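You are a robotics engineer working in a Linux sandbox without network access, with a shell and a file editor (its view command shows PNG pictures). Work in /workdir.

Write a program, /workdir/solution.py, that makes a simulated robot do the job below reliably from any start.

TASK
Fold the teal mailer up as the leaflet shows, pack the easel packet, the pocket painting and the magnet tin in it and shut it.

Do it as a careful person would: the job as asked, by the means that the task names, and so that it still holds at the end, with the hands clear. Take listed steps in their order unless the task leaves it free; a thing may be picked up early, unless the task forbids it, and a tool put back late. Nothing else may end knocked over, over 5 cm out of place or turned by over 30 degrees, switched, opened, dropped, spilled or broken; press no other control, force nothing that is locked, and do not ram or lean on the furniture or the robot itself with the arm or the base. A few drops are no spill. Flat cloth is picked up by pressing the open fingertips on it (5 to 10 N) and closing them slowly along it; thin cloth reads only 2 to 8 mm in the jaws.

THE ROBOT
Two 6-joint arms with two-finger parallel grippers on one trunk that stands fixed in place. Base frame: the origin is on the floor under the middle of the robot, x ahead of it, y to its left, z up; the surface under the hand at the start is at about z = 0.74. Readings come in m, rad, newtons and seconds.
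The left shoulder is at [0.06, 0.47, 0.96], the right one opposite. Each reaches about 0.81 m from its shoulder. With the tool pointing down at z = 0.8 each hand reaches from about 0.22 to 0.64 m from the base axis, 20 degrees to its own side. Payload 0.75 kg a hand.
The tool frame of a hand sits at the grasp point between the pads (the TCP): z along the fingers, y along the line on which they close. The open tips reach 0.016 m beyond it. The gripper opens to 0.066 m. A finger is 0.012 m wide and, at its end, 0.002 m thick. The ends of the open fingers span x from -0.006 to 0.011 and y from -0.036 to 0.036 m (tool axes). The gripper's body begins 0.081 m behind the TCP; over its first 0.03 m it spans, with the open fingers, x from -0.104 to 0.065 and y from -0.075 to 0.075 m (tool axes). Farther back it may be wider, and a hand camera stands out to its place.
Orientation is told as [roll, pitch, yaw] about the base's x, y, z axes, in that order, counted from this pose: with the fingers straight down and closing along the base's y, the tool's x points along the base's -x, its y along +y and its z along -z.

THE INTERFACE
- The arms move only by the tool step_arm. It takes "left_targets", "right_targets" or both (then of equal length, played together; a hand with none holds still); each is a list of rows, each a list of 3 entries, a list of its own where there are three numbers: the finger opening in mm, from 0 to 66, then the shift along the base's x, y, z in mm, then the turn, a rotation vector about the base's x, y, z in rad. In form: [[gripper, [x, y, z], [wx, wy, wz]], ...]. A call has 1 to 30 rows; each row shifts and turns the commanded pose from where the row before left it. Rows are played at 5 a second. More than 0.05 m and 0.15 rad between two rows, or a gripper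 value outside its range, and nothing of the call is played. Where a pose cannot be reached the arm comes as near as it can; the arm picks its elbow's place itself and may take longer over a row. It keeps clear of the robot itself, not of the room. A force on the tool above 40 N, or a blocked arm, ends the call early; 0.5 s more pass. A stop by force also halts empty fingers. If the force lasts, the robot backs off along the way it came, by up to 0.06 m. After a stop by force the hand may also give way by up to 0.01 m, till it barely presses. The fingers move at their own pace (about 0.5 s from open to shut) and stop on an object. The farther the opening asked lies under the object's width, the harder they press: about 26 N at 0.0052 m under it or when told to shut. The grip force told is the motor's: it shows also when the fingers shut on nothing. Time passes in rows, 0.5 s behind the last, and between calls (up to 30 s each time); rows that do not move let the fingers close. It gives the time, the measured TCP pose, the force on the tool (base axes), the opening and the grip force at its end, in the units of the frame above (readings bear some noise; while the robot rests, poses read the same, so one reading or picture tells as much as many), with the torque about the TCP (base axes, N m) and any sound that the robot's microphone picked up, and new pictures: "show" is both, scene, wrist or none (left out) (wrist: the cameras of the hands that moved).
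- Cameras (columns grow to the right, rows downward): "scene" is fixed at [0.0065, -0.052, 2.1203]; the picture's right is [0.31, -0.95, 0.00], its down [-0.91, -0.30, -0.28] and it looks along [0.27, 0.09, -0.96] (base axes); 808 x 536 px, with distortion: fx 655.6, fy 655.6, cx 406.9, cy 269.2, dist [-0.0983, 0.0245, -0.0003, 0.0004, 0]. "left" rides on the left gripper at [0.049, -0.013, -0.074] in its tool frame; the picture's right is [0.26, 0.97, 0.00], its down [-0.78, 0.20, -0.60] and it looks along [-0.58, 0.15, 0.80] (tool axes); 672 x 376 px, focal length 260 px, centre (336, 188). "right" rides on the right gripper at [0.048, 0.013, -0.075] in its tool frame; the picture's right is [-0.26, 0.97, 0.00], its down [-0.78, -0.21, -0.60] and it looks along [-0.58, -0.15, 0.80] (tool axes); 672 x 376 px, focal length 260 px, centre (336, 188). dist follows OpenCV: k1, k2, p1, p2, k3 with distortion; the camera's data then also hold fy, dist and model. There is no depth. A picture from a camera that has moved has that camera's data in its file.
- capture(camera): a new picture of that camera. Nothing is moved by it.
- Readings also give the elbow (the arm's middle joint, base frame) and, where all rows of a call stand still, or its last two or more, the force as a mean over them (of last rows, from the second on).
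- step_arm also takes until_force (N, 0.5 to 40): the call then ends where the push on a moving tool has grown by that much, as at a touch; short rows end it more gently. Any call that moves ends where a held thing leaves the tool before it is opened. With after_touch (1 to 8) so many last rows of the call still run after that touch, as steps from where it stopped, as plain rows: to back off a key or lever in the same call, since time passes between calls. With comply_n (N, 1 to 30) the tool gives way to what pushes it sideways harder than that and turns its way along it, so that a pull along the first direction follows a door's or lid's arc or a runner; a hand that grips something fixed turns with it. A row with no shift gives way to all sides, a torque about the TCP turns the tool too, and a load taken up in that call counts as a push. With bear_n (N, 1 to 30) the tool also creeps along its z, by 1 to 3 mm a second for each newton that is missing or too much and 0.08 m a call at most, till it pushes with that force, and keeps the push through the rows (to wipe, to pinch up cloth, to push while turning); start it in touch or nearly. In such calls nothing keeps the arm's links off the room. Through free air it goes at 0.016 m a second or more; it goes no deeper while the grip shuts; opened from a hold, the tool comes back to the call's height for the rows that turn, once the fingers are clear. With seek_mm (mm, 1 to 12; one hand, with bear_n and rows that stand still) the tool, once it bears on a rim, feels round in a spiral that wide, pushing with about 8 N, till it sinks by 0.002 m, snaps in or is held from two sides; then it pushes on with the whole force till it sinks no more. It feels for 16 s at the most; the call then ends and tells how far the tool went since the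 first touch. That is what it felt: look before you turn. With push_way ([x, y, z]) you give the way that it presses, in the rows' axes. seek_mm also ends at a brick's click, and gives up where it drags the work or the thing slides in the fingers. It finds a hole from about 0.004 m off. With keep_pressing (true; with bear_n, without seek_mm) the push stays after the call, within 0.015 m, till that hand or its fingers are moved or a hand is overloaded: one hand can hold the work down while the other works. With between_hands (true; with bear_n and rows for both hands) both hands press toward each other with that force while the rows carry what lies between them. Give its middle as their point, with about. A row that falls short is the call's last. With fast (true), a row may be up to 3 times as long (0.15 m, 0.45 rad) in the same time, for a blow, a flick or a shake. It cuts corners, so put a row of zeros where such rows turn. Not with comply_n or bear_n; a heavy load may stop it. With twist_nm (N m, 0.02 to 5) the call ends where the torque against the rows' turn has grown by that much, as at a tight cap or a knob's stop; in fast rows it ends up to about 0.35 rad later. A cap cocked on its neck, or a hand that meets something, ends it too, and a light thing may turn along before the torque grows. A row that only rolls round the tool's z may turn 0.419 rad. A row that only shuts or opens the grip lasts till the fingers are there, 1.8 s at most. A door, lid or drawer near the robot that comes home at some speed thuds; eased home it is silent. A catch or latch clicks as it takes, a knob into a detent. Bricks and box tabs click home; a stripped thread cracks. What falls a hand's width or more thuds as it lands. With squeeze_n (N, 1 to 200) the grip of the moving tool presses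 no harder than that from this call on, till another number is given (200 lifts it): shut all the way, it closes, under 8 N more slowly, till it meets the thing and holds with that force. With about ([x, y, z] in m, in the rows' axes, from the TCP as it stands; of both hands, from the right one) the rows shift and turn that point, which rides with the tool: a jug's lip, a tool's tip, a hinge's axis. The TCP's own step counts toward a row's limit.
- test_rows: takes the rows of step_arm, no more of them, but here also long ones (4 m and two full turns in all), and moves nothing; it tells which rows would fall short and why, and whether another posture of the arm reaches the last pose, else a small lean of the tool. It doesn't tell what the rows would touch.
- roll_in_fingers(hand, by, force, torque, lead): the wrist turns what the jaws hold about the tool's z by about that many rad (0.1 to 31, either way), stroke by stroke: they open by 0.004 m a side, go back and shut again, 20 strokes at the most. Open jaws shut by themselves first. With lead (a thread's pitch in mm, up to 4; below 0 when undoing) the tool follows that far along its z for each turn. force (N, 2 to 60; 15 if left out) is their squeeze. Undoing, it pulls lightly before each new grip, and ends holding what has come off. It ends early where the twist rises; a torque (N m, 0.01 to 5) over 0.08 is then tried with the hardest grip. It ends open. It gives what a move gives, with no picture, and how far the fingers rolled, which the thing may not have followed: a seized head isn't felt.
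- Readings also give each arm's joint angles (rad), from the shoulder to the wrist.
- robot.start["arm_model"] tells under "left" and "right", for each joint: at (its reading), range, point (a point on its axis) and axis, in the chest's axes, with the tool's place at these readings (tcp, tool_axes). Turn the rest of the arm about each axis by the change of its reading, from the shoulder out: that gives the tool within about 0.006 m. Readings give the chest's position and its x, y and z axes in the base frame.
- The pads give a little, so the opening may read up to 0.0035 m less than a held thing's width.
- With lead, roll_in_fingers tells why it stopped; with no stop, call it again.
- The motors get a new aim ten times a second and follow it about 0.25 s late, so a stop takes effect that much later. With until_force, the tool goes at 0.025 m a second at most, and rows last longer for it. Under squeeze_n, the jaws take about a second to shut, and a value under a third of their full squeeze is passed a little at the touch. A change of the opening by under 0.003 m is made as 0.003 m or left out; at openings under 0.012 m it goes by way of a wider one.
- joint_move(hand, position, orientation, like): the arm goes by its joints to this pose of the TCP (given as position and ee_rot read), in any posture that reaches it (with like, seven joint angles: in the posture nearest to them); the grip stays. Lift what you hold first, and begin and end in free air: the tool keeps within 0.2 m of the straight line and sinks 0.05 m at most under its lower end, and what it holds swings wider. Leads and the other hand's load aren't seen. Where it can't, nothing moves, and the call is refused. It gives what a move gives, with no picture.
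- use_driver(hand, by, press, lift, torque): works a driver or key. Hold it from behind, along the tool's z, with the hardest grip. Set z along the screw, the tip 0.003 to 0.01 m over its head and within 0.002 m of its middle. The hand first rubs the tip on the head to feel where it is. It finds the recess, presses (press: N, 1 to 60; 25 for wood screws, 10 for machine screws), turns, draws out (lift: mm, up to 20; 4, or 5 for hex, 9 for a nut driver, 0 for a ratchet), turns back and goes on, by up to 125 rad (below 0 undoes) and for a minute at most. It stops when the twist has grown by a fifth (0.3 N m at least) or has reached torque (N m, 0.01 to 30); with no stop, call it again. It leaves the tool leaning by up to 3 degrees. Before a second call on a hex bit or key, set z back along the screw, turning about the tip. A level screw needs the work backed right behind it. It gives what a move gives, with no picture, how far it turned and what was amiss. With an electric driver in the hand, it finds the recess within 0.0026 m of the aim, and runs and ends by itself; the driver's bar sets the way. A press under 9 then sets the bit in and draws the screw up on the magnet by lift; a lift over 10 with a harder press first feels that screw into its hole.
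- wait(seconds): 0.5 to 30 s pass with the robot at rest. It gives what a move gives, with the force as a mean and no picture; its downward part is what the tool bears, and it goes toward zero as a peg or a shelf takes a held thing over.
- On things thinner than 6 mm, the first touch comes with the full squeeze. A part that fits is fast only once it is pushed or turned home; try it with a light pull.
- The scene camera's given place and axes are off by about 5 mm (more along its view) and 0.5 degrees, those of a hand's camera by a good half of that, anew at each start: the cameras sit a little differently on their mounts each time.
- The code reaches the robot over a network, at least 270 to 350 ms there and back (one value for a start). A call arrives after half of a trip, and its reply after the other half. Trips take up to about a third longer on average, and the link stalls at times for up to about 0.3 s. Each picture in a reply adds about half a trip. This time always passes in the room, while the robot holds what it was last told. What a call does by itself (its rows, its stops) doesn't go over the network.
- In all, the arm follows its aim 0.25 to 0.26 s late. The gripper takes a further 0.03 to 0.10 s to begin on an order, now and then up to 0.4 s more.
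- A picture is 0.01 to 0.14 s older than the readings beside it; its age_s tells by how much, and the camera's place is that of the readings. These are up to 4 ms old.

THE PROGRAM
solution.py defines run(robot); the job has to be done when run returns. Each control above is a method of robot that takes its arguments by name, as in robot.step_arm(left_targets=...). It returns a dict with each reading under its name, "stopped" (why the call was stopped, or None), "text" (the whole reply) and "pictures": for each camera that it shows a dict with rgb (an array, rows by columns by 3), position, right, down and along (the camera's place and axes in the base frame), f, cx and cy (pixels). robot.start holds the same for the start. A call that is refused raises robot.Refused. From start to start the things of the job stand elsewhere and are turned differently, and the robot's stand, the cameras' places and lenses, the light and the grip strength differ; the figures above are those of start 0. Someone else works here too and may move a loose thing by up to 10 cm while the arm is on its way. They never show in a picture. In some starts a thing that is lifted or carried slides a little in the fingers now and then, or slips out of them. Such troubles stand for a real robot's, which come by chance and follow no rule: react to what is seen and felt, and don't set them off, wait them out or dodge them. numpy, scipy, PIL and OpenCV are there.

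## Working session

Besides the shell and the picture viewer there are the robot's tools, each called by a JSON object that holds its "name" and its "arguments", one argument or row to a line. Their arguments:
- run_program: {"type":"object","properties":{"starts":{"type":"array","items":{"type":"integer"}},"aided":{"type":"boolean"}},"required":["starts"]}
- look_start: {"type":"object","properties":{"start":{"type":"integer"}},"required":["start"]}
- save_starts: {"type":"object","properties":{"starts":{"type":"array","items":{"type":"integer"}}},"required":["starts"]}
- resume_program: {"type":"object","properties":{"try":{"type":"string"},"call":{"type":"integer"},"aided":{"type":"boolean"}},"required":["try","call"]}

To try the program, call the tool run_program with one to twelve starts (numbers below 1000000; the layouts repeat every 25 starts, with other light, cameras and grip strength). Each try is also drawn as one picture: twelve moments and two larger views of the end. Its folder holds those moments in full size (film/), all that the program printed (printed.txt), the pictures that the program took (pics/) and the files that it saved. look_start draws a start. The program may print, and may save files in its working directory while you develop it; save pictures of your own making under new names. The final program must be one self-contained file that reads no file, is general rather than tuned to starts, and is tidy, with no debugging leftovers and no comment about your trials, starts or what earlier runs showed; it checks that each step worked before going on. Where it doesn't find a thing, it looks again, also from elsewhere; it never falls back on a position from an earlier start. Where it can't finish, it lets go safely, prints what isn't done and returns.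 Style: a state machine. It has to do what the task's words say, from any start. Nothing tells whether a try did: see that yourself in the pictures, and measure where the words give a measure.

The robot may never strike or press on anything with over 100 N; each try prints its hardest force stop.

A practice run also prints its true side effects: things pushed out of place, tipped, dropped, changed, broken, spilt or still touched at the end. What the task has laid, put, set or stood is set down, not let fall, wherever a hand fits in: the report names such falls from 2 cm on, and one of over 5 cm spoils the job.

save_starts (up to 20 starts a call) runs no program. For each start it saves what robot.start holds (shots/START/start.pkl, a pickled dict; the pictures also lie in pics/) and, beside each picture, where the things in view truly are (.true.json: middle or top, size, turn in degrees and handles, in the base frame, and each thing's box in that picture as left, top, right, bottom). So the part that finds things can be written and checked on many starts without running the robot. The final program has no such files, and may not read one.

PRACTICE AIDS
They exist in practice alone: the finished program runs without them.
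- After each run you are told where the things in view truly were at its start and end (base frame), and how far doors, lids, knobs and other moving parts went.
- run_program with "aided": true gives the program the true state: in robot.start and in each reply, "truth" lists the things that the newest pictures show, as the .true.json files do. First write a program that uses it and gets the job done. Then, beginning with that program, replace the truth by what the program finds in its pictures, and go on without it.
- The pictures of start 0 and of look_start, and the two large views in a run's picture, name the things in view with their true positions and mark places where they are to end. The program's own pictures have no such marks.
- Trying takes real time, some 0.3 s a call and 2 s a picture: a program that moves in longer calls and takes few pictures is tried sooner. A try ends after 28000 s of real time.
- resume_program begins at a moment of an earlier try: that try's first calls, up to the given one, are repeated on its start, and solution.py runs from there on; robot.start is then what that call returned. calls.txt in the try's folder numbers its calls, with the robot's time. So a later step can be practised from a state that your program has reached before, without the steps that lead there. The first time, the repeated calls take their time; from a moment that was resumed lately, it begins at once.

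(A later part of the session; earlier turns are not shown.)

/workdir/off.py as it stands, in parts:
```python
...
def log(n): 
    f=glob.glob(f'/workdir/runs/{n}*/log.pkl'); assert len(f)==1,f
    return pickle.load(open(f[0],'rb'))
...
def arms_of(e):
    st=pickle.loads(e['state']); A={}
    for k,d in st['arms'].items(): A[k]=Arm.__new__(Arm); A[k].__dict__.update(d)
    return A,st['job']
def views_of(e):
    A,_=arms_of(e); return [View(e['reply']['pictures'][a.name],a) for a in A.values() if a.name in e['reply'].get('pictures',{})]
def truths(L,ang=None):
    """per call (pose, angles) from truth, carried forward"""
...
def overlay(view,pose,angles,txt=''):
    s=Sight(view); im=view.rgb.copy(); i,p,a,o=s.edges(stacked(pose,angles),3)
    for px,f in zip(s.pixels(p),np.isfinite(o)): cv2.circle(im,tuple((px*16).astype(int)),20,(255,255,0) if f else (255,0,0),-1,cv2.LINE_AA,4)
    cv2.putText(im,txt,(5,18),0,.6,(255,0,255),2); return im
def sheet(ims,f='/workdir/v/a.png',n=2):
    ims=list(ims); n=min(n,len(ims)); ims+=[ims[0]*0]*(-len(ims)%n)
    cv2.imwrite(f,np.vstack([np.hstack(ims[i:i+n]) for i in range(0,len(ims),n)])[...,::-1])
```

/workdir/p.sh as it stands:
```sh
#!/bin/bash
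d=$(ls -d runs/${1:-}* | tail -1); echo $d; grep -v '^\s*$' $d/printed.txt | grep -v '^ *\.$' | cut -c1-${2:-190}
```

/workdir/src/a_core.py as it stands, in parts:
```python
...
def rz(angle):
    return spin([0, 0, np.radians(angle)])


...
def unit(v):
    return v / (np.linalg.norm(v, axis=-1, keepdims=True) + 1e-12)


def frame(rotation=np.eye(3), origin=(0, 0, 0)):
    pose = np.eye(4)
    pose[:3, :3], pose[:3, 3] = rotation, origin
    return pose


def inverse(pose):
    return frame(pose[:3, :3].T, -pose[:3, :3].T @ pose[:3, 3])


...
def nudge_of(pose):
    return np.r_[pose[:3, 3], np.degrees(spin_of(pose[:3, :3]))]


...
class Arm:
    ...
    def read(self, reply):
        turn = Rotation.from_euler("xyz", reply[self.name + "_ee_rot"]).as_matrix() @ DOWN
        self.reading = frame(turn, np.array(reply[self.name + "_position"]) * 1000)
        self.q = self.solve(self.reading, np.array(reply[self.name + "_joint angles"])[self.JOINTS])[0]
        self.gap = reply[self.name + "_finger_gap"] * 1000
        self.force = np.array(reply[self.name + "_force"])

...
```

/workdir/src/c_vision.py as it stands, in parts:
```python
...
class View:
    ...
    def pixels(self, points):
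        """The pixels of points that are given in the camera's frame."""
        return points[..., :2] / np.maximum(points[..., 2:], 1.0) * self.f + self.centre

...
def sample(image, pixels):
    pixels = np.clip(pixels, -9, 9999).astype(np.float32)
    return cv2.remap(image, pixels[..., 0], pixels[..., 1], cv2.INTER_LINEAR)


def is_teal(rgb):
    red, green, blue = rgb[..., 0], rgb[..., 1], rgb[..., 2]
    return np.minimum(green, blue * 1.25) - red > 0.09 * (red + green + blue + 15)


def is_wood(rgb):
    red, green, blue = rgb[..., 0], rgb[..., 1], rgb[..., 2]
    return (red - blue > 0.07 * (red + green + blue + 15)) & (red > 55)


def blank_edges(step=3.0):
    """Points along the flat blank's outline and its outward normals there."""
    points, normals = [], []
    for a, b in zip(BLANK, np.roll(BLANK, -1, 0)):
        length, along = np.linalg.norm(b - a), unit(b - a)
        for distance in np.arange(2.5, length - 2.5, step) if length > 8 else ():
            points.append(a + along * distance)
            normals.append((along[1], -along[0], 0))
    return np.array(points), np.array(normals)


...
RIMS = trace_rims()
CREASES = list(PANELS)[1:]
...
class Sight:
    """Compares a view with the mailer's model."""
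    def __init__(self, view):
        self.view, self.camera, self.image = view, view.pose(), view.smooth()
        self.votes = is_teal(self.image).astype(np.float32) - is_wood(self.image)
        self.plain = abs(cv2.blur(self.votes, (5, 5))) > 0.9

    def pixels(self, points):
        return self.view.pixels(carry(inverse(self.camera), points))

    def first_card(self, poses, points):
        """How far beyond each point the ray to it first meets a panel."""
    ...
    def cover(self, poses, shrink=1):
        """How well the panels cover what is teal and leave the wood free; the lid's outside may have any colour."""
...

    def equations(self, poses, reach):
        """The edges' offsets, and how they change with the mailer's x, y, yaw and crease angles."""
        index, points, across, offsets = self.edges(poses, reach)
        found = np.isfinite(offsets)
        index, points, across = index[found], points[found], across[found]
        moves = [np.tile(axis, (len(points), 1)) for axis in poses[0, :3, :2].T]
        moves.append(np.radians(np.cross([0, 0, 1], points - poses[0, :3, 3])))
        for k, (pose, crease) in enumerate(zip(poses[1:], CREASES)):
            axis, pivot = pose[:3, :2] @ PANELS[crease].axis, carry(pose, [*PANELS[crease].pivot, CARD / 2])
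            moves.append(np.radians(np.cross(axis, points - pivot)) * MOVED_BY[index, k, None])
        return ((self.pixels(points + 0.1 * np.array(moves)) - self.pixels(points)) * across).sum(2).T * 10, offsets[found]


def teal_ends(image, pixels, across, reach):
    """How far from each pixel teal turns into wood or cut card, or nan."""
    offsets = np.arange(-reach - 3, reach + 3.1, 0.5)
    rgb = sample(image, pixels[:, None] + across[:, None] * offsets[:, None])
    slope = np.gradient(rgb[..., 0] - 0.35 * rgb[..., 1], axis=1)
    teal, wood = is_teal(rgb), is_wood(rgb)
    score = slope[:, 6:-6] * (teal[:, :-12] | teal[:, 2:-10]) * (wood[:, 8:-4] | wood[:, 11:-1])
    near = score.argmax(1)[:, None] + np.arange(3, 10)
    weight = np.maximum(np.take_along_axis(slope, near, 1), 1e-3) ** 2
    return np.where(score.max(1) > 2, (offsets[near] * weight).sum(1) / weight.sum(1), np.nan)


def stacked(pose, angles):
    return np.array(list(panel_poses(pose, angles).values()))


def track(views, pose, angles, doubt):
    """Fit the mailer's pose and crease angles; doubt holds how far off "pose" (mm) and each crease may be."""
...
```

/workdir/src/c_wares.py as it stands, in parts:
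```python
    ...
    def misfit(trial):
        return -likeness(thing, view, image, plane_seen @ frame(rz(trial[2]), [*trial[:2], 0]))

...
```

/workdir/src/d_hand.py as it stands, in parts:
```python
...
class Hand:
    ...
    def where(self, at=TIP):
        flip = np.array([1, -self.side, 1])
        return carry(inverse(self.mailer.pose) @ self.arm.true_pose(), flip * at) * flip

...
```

```bash
cd /workdir && python - <<'E'
exec(open('off.py').read())
ims=[]
for r,n,t in (('046',219,0),('045',167,0),('046',212,0),('049',231,0)):
    L=log(r); T=truths(L); E={e['n']:e for e in L}
    j=arms_of(E.get(n+1,E[n]))[1]; P,A=j['pose'],j['angles']
    ims+=[overlay(v,P,A,f'{r} {n}') for v in views_of(E[n])]
sheet(ims)
E
./p.sh 045 130; ./p.sh 046 130
```

```text
runs/045_start22
153 t401 r(-7,-70,20) e(3,0,1) F(-2,-6,4) g38.3 | M(366,-6)y3 RI=53 RO=89 RFe=90 LBe=78 RT=98 RBe=90 LFe=97 F=86  
154 t404 r(-7,-82,19) e(3,2,2) F(-1,-3,2) g8.6 | M(366,-5)y3 RI=107 RT=73  
155 t406 r(-7,-82,19) e(3,2,2) F(-1,-3,2) g8.6 | M(366,-5)y3  
156 t408 r(-7,-82,15) e(3,2,7) F(-1,-2,23) g9.1 | M(366,-5)y3 RI=100 RT=80  
157 t409 r(-7,-83,13) e(3,2,5) F(-3,-2,15) g8.6 | M(366,-5)y3  ['heard: click, click']
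158 t411 r(-7,-83,13) e(3,2,5) F(1,2,0) g37.6 | M(366,-5)y3 F=88  
159 t413 r(-8,-83,94) e(-1,0,-1) F(1,1,-3) g37.6 | M(366,-5)y3  
160 t415 r(-25,-102,99) e(0,-2,-1) F(3,4,-1) g65.6 | M(366,-5)y3 B=91  
   see (368,-7)y3 RT=90[80] RI=90[99]
161 t418 r(-9,-84,86) e(1,-1,-1) F(-2,-3,2) g0.0 | M(366,-5)y3  
162 t420 r(-6,-80,75) e(-1,3,3) F(-6,-6,8) g0.0 | M(366,-5)y3  
163 t421 r(-6,-80,75) e(-1,3,3) F(-5,-4,14) g0.0 | M(366,-5)y3 RT=82 RI=98  
164 t422 r(-6,-79,74) e(-1,4,2) F(-3,-2,19) g0.0 | M(366,-5)y3 RT=85 RI=95 RO=90  
165 t423 r(-6,-79,74) e(-1,4,2) F(-2,0,23) g0.0 | M(366,-5)y3 RT=88 RI=92  
166 t425 r(-13,-85,95) e(0,-2,-2) F(2,2,-2) g0.0 | M(366,-5)y3  
167 t428 r(-48,-84,90) e(2,1,-1) F(0,-4,0) g40.0 | M(366,-5)y3  
   see (370,-9)y3
168 t430 r(-11,-84,51) e(-1,1,-2) F(-1,-3,3) g40.0 | M(366,-5)y3  
169 t432 r(-10,-84,51) e(0,1,-2) F(-3,-5,2) g8.5 | M(366,-5)y3  
170 t433 r(-10,-83,50) e(0,2,-3) F(-3,-1,12) g8.5 | M(366,-5)y3  
171 t434 l(31,90,51) e(0,3,-1) F(-2,3,6) g1.8 | M(366,-5)y3  
172 t435 l(31,91,50) e(0,4,-3) F(-1,0,2) g29.8 | M(366,-5)y3  
173 t437 l(-2,98,84) e(0,1,-3) F(2,-3,-3) g29.8 | M(366,-5)y3  
174 t438 l(-51,192,119) e(-1,2,-1) F(2,-3,-2) g65.8 | M(366,-5)y3  
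   see (369,-9)y3 B=88 LBE=79
175 t441 l(24,108,43) e(-2,-1,0) F(-2,3,0) g0.0 | M(366,-5)y3  
176 t443 l(20,82,42) e(2,1,-2) F(-1,4,2) g0.0 | M(366,-5)y3 LBe=106  
177 t445 | M(366,-4)y3  
178 t447 l(5,135,76) e(-1,1,-2) F(2,-4,-2) g0.0 | M(366,-4)y3 LBe=91  
179 t449 l(-51,190,120) e(-1,0,0) F(2,-3,-1) g65.9 | M(366,-4)y3  
   see (369,-8)y3 LBE=91
== checkpoint rheld call 179
   see (368,-8)y3
   see (369,-8)y2 LI=16~3
   see (371,-7)y3 LO=42 LI=19
== checkpoint lside call 192
193 t492 l(-4,214,96) e(-2,2,-4) F(-1,-1,1) g20.2 | M(368,-5)y3 LI=18  
194 t493 l(-3,216,51) e(-2,4,-2) F(0,0,2) g20.2 | M(368,-5)y3 LO=42  
195 t498 l(-7,98,81) e(2,3,-2) F(-4,5,2) g19.9 | M(368,-5)y3 LT=3 LI=21 LO=90  
196 t501 l(-6,82,69) e(4,0,4) F(-2,4,5) g20.2 | M(368,-5)y2 LT=76 LI=32 LBe=95  
197 t505 l(-7,71,20) e(4,1,1) F(-4,7,5) g38.2 | M(368,-5)y3 LI=52 LFe=90 LT=98 LBe=90  
198 t508 l(-5,84,19) e(5,-1,2) F(-1,4,3) g8.4 | M(369,-6)y2 LI=104 LT=76  
199 t510 l(-6,84,19) e(4,-1,2) F(0,5,3) g8.4 | M(369,-6)y2  
200 t512 l(-5,84,18) e(5,-1,10) F(-2,8,29) g8.5 | M(369,-6)y2 LI=100 LT=80  ['heard: click, click']
201 t513 l(-5,84,18) e(5,-1,10) F(-5,8,18) g8.5 | M(369,-6)y2  
202 t514 l(-10,83,7) e(0,-1,-1) F(0,-1,1) g38.5 | M(369,-6)y2  
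203 t516 l(-11,82,95) e(-1,-1,0) F(0,-1,-2) g38.5 | M(369,-6)y2  
204 t518 l(-25,101,98) e(0,1,-2) F(2,-5,-1) g66.0 | M(369,-6)y2  
   see (371,-9)y2 LT=90[81] LI=90[99]
205 t521 l(-11,83,85) e(-1,0,-2) F(-2,4,0) g0.0 | M(369,-6)y2  
206 t523 l(-6,81,74) e(-1,-2,2) F(-4,7,6) g0.0 | M(369,-6)y2 LI=99  
207 t524 l(-6,80,73) e(-1,-3,1) F(-4,6,12) g0.0 | M(369,-6)y2 LT=82 LI=97  
208 t525 l(-6,80,73) e(-1,-3,1) F(-2,2,20) g0.0 | M(369,-6)y2 LT=85 LI=94  
209 t526 l(-5,80,73) e(0,-3,1) F(-1,1,29) g0.0 | M(369,-6)y2 LT=88 LI=92  
210 t527 l(-11,81,99) e(2,-2,2) F(1,-2,-3) g0.0 | M(369,-6)y2  
== checkpoint locked call 210
runs/046_start22
211 t531 l(-51,191,118) e(-1,1,-2) F(3,-3,-1) g65.7 | M(369,-6)y2 RT=89 RFe=90 RI=92 RO=90 RBe=90 F=89 B=90 LT=88  
212 t534 l(-12,176,131) e(-2,1,-4) F(1,0,3) g65.7 | M(369,-6)y2  
   see (371,-8)y3 Lid=-1
213 t537 l(68,104,100) e(-3,-2,1) F(-5,4,2) g0.0 | M(369,-6)y2 LBe=90 LO=90  
214 t542 l(32,50,96) e(-2,0,-3) F(-3,4,2) g0.0 | M(368,-5)y3 TILT1 LW=146 LI=91  
215 t547 | M(369,-5)y3 TILT1  
216 t549 l(29,99,98) e(1,0,-1) F(-3,2,2) g0.0 | M(369,-5)y2 LW=85  
217 t551 l(-10,177,134) e(0,2,-1) F(4,-1,-4) g65.9 | M(369,-5)y2  
   see (372,-7)y3 Lid=-2 LW=83
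== checkpoint lwing call 217
218 t554 l(-50,189,118) e(0,-1,-2) F(-1,3,1) g65.9 | M(369,-5)y2  
219 t556 l(-49,85,91) e(-1,0,1) F(0,4,3) g39.9 | M(369,-5)y2 LFe=90  
   see (371,-8)y2 F=86[89]
220 t558 l(-6,84,55) e(0,-1,0) F(-2,4,2) g39.9 | M(369,-4)y2  
221 t560 l(-5,84,55) e(1,-1,0) F(-2,5,3) g8.6 | M(370,-5)y2  
222 t561 l(-5,85,54) e(1,0,-1) F(-3,6,11) g8.6 | M(370,-5)y2  
223 t562 r(-8,-85,50) e(3,1,-3) F(0,-2,1) g8.5 | M(370,-5)y2  
224 t563 r(-8,-85,51) e(3,1,-2) F(-1,-2,2) g35.5 | M(370,-5)y2  
225 t565 r(-43,-87,84) e(0,-1,-1) F(1,5,-2) g35.5 | M(370,-5)y2  
226 t568 r(-8,-176,132) e(2,-1,-3) F(-3,-1,2) g65.5 | M(370,-5)y3  
227 t572 r(62,-146,222) e(1,-1,-2) F(-3,-1,1) g50.5 | M(370,-5)y3  
   see (371,-9)y3 Lid=3[-1] T=1
228 t575 r(60,-56,214) e(2,-1,-2) F(-4,-3,1) g50.5 | M(370,-5)y3  
229 t576 r(61,-56,214) e(2,-1,-2) F(-5,-4,2) g1.8 | M(370,-5)y3 T=2 Lid=-2  
230 t582 r(21,-55,165) e(1,0,2) F(-4,-3,6) g1.8 | M(371,-5)y3 T=107 Lid=1  
231 t586 | M(371,-5)y3  
232 t589 r(25,-55,195) e(1,0,-1) F(0,2,-2) g1.8 | M(371,-5)y3 T=60  
233 t591 r(25,-55,197) e(1,0,1) F(0,0,-3) g29.8 | M(371,-5)y3  
234 t593 r(-11,-175,133) e(-1,0,-2) F(4,2,-3) g65.8 | M(371,-5)y3  
   see (373,-10)y3 Lid=5[0] T=58
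== checkpoint flap call 234
235 t595 r(-11,-175,134) e(-1,0,-1) F(-3,0,0) g65.8 | M(371,-5)y3  
   see (374,-9)y3 Lid=5[0]
236 t598 r(73,-105,98) e(-1,2,-2) F(-6,-2,2) g0.0 | M(371,-5)y3  
237 t603 r(36,-50,94) e(-1,-1,-5) F(-4,-4,3) g0.0 | M(374,-6)y4 TILT1 RW=146 Lid=-1  
238 t608 | M(374,-6)y4 TILT1  
239 t610 r(32,-98,96) e(0,1,-3) F(-6,-2,1) g0.0 | M(374,-6)y4 RW=86  
240 t612 r(-12,-175,134) e(-2,0,-1) F(4,1,-2) g65.9 | M(374,-6)y4  
   see (377,-9)y3 Lid=2[-1] RW=86
241 t614 l(-7,85,55) e(3,-2,0) F(-1,2,1) g8.5 | M(374,-6)y4  
242 t615 l(-7,85,54) e(3,-2,-1) F(-1,3,3) g35.5 | M(375,-7)y3  
243 t616 l(-46,86,86) e(0,1,-1) F(1,-4,-4) g35.5 | M(375,-7)y3  
244 t620 l(-13,176,130) e(-3,1,-5) F(0,-1,3) g65.5 | M(375,-7)y3  
   see (376,-9)y3
== checkpoint wings call 244
```

View /workdir/v/a.png

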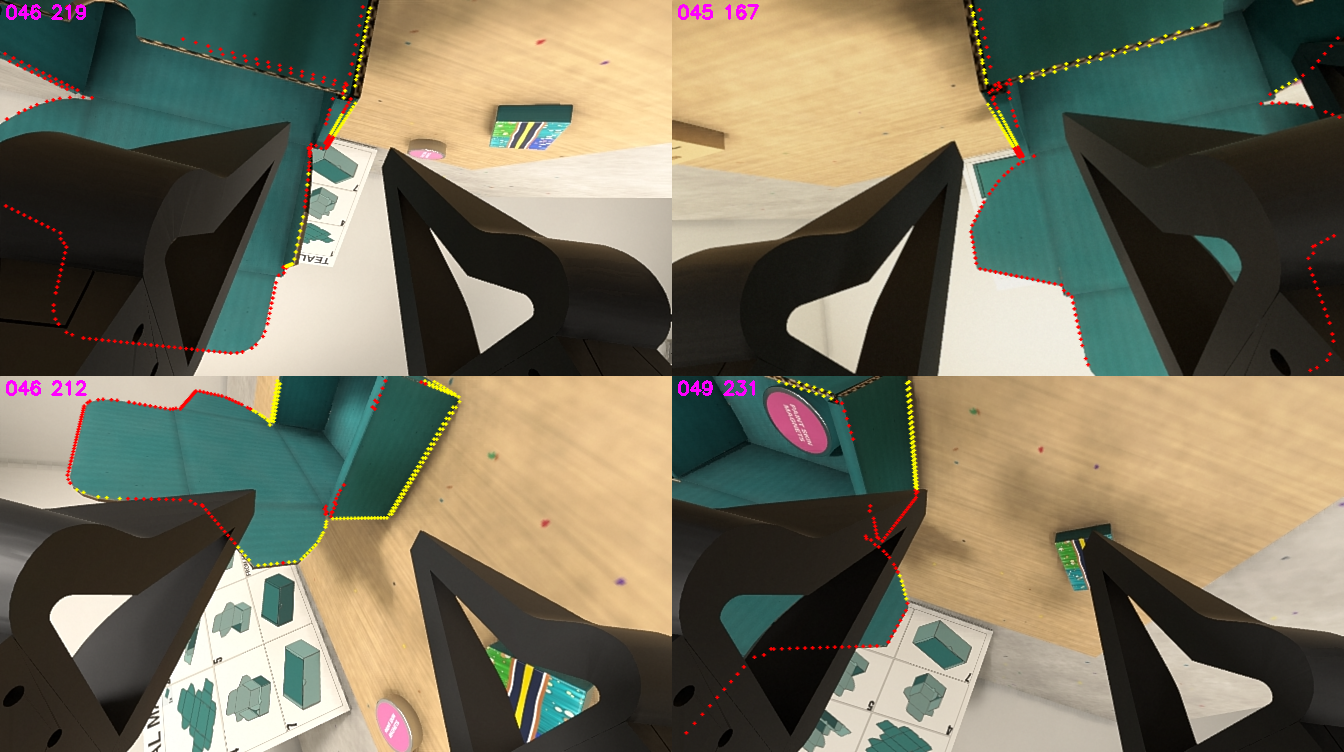

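```bash
cd /workdir && for r in 026 027 036 038 046; do echo "# $r"; sed -n '/^def experiment/,$p' runs/${r}*/solution.py | cut -c1-200; done; ./p.sh 024 140 | head -24
```

```text
# 026
def experiment(job):
    job.go(RIGHT,Way((-90,-120,110),tool(-70,5)))
    job.go(LEFT,Way((25,-40,100),tool(0,0,-10),40))
    job.hold(LEFT,(33,-36,CARD),tool(0,0,-10),40,12)
    checkpoint('drag')
    job.raise_front(RIGHT)
    checkpoint('front')
    if job.angles['front']<60: return
    job.lift(LEFT,80); job.go(LEFT,Way((10,-90,80),tool(90,24),40))
    job.hold(LEFT,(5,-50,CARD),tool(90,24),40,12)
    job.fold_front_ear(RIGHT)
    checkpoint('rfe')
# 027
def experiment(job):
    job.go(RIGHT,Way((-110,-80,110),tool(-70,5)))
    job.go(LEFT,Way((0,-30,100),tool(-90,20),60))
    job.raise_front(RIGHT)
    job.lift(LEFT,20)
    checkpoint('front0')
    if job.angles['front']<35: return
    job.crease_front(RIGHT)
    checkpoint('front')
    job.lift(LEFT,20)
    job.hold(LEFT,(3,-40,CARD),tool(-90,15),40,14)
    job.fold_front_ear(RIGHT)
    checkpoint('rfe')
# 036
def experiment(job,L,R):
    R.go(READY); L.withdraw()
    L.hold(3,-30,tool(-90,15),60,18)
    lift_front(R); raise_front(R)
    checkpoint('f45')
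    L.rise(25); L.hold(38,-30,tool(-90,15),24,16)
    crease_front(R)
    checkpoint('f86')
    L.withdraw(); R.hold(10,-30,tool(-90,14),34,18)
    L.look(READY); fold_front_ear(L)
    R.withdraw(); L.hold(10,-30,tool(-90,14),34,18)
    R.look(READY); fold_front_ear(R)
    right_front(R)
    checkpoint('ears')
    lift_side(R); raise_side(R)
    checkpoint('side')
    L.withdraw(); slide(L,(360,-10)); hold_back(L)
    checkpoint('held')
    roll_side(R)
    checkpoint('rolled')
    R.go(Way(None,gap=40),show='wrist')
# 038
def experiment(job,L,R):
    L.withdraw(); L.look(READY); R.hold(-4,-25,tool(-90,14),60,18)
    L.look(READY,front=(84,4)); fold_front_ear(L)
    R.withdraw(); R.look(READY); L.hold(-4,-25,tool(-90,14),60,18)
    R.look(READY,front=(80,4)); fold_front_ear(R)
    checkpoint('ears')
    lift_side(R); raise_side(R)
    checkpoint('side')
    L.withdraw(); slide(L,(360,-10)); hold_back(L)
    R.look(READY); right_front(R)
    checkpoint('held')
    roll_side(R)
    checkpoint('rolled')
    R.go(Way(None,gap=40),show='wrist')
# 046
def experiment(job,L,R):
    L.go(BESIDE)
    fold_wing(L)
    checkpoint('lwing')
    L.go(BESIDE); hold_wall(L); R.unpinch(36); R.go(BESIDE,FLANK)
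    fold_flap(R)
    checkpoint('flap')
    fold_wing(R)
    L.unpinch(36); L.look(BESIDE,FLANK)
    checkpoint('wings')
runs/024_start22
47 t124 l(-17,47,47) e(1,-1,1) F(0,0,-3) g49.9 | M(333,-19)y1 RBe=92 LBe=91  
48 t126 l(-21,181,110) e(-1,1,0) F(2,-3,-1) g49.9 | M(333,-19)y1  
49 t128 r(84,-85,90) e(1,0,0) F(-5,-4,0) g49.8 | M(333,-19)y1  
   see [335.8 -22.9] y0.4 B=-0 LBE=90 RBE=90
50 t130 r(77,-87,29) e(-1,-2,-2) F(1,1,2) g49.8 | M(333,-19)y1  
51 t132 r(77,-86,28) e(-1,-1,-2) F(1,0,5) g1.8 | M(333,-20)y1 RBe=89  
52 t135 r(47,-87,37) e(1,-2,-1) F(1,1,5) g1.8 | M(334,-21)y-1 B=52  
53 t139 | M(334,-21)y-1  
54 t141 r(68,-85,36) e(2,0,-1) F(-4,-3,1) g1.8 | M(334,-20)y1 TILT4 B=23  
55 t143 r(68,-85,35) e(1,0,-1) F(-2,-3,1) g49.9 | M(334,-20)y1  
56 t145 r(61,-129,110) e(1,1,0) F(5,4,0) g49.9 | M(334,-20)y1  
   see [335.5 -23.2] y0.3 B=22 Lid=1 LBE=90 RBE=90
57 t147 r(80,-87,95) e(2,-2,0) F(-6,-5,0) g49.9 | M(334,-20)y1  
   see [336.1 -23.9] y0.4 B=22 LBE=90 RBE=90
58 t149 r(61,-87,37) e(-1,-2,0) F(0,0,2) g49.9 | M(334,-20)y1  
59 t151 r(60,-87,35) e(-2,-2,-2) F(-2,-1,2) g1.8 | M(334,-22)y0  
60 t154 r(28,-88,24) e(2,-3,-1) F(0,0,4) g1.8 | M(336,-23)y-1 B=85  
61 t158 | M(336,-23)y-1  
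62 t161 r(52,-84,37) e(1,1,-1) F(-4,-4,1) g1.8 | M(335,-20)y1 B=40  
63 t162 r(52,-84,37) e(0,1,-1) F(-2,-3,2) g50.5 | M(335,-19)y0  
64 t164 r(60,-130,110) e(0,0,0) F(3,5,-1) g50.5 | M(335,-19)y0  
   see [336.6 -22.4] y0.2 B=39 Lid=1 LBE=90 RBE=90
== checkpoint back call 64
```

```bash
cd /workdir && python - <<'E'
s=open('src/c_vision.py').read()
s=s.replace('''def blank_edges(''','''def is_bare(rgb):
    """Wood, cut card or anything else that is light and plainly not the mailer's face."""
    return is_wood(rgb) | ((rgb[..., 0] > 120) & (rgb[..., 0] > 0.85 * rgb[..., 1]))


def blank_edges(''')
s=s.replace("self.votes = is_teal(self.image).astype(np.float32) - is_wood(self.image)","self.votes = is_teal(self.image).astype(np.float32) - is_bare(self.image)")
s=s.replace('''    teal, wood = is_teal(rgb), is_wood(rgb)
    score = slope[:, 6:-6] * (teal[:, :-12] | teal[:, 2:-10]) * (wood[:, 8:-4] | wood[:, 11:-1])''','''    teal, bare = is_teal(rgb), is_bare(rgb)
    score = slope[:, 6:-6] * (teal[:, :-12] | teal[:, 2:-10]) * (bare[:, 8:-4] | bare[:, 11:-1])''')
s=s.replace('''    def equations(''','''    def misfit(self, poses):
        """The share of the mailer's contour that is plainly not within 7 mm of where it should be."""
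        index, points, normals, _ = RIMS
        points = np.einsum("nij,nj->ni", poses[index, :3, :3], points) + poses[index, :3, 3]
        runs = np.einsum("nij,nj->ni", poses[index, :3, :3], np.cross([0, 0, 1], normals))
        aside = 7 * unit(np.cross(runs, self.camera[:3, 3] - points))
        pairs = np.array([points + aside, points - aside])
        card = np.array([np.isfinite(self.first_card(poses, half)) for half in pairs])
        seen = sample(self.votes * self.plain, self.pixels(pairs))
        agrees = (seen * np.where(card, 1, -1))[:, card[0] != card[1]]
        wrong, right = (agrees.min(0) < -0.9).sum(), (agrees.min(0) > 0.9).sum()
        return (wrong + 1) / (wrong + right + 1)

    def equations(''')
s+='''

def search_mailer(views, pose, angles):
    """Where the mailer stands if it has been moved, by trying all places and turns round its last pose."""
    sights, shape = [Sight(view) for view in views], stacked(np.eye(4), angles)
    for reach, stride, shrink in ((126, 18, 6), (18, 6, 3), (6, 3, 2)):
        shifts = np.arange(-reach, reach + 1, stride)
        trials = [pose @ frame(rz(yaw), (x, y, 0)) for yaw in shifts[abs(shifts) < 99] / 2 for x in shifts for y in shifts]
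        pose = max(trials, key=lambda trial: sum(sight.cover(trial @ shape, shrink) for sight in sights))
    return pose
'''
open('src/c_vision.py','w').write(s)
E
cat > t10.py <<'E'
exec(open('off.py').read())
AB={k:''.join(w[0].upper() for w in k.split()) for k in CREASES}; AB.update(lid='Lid',flap='T')
for r in sys.argv[1:]:
    L=log(r); T=truths(L); o=[]
    for e in L:
        if 'track' not in e: continue
        n=e['n']; V=views_of(e); P,A,D=track(V,*e['track']); q=Sight(V[0]).misfit(stacked(P,A))
        d=lambda P: np.linalg.norm(nudge_of(inverse(T[n][0])@P)*[1,1,0,0,0,2])
        o.append(f"{n}:{q:.2f}"+''.join(f"({AB[c]}{A[c]-T[n][1][c]:+.0f})" for c in CREASES if abs(A[c]-T[n][1][c])>3.5 and e['track'][2][c]>3)+(f"(d{d(P):.0f})" if d(P)>9 else ''))
        if q>.3: t=time.time(); P=search_mailer(V,P,A); o.append(f"->d{d(P):.0f} {time.time()-t:.0f}s")
    print(r,*o)
E
python t10.py 036 047 048 049 & python t10.py 038 044 045 046; wait
```

```text
036 71:0.12 79:0.01 83:0.01 91:0.10 96:0.00 101:0.93(LFE+92)(d46) ->d6 0s 106:0.87(d40) ->d29 0s 111:0.64(F+31)(RFE+7)(d32) ->d33 0s 116:0.33(F+24)(d23) ->d24 0s 117:0.18(d15) 124:0.26(RI-4)(d12) 129:0.38 ->d5 0s 132:0.01
047 245:0.00 256:0.95(Lid+54)(T+24)(d66) ->d4 0s 258:0.95(d56) ->d6 0s
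048 245:0.00 254:0.01(Lid-13) 262:0.04
049 215:0.01 231:0.01 245:0.01
038 94:0.01 97:0.01 102:0.01 105:0.06 108:0.06 113:0.12 114:0.15 121:0.15 126:0.06(RO-45) 129:0.04 134:0.04 135:0.02 139:0.05 144:0.02
044 160:0.01 164:0.14 171:0.02 176:0.01 177:0.02 184:0.02 189:0.00(LO-44) 198:0.49 ->d34 0s
045 160:0.01 167:0.12 174:0.01 179:0.01 180:0.02 187:0.02 192:0.04(LO-46) 204:0.02
046 212:0.02 217:0.00 219:0.03 227:0.02(Lid+4) 234:0.03(Lid+5) 235:0.03(Lid+5) 240:0.03 244:0.03
```

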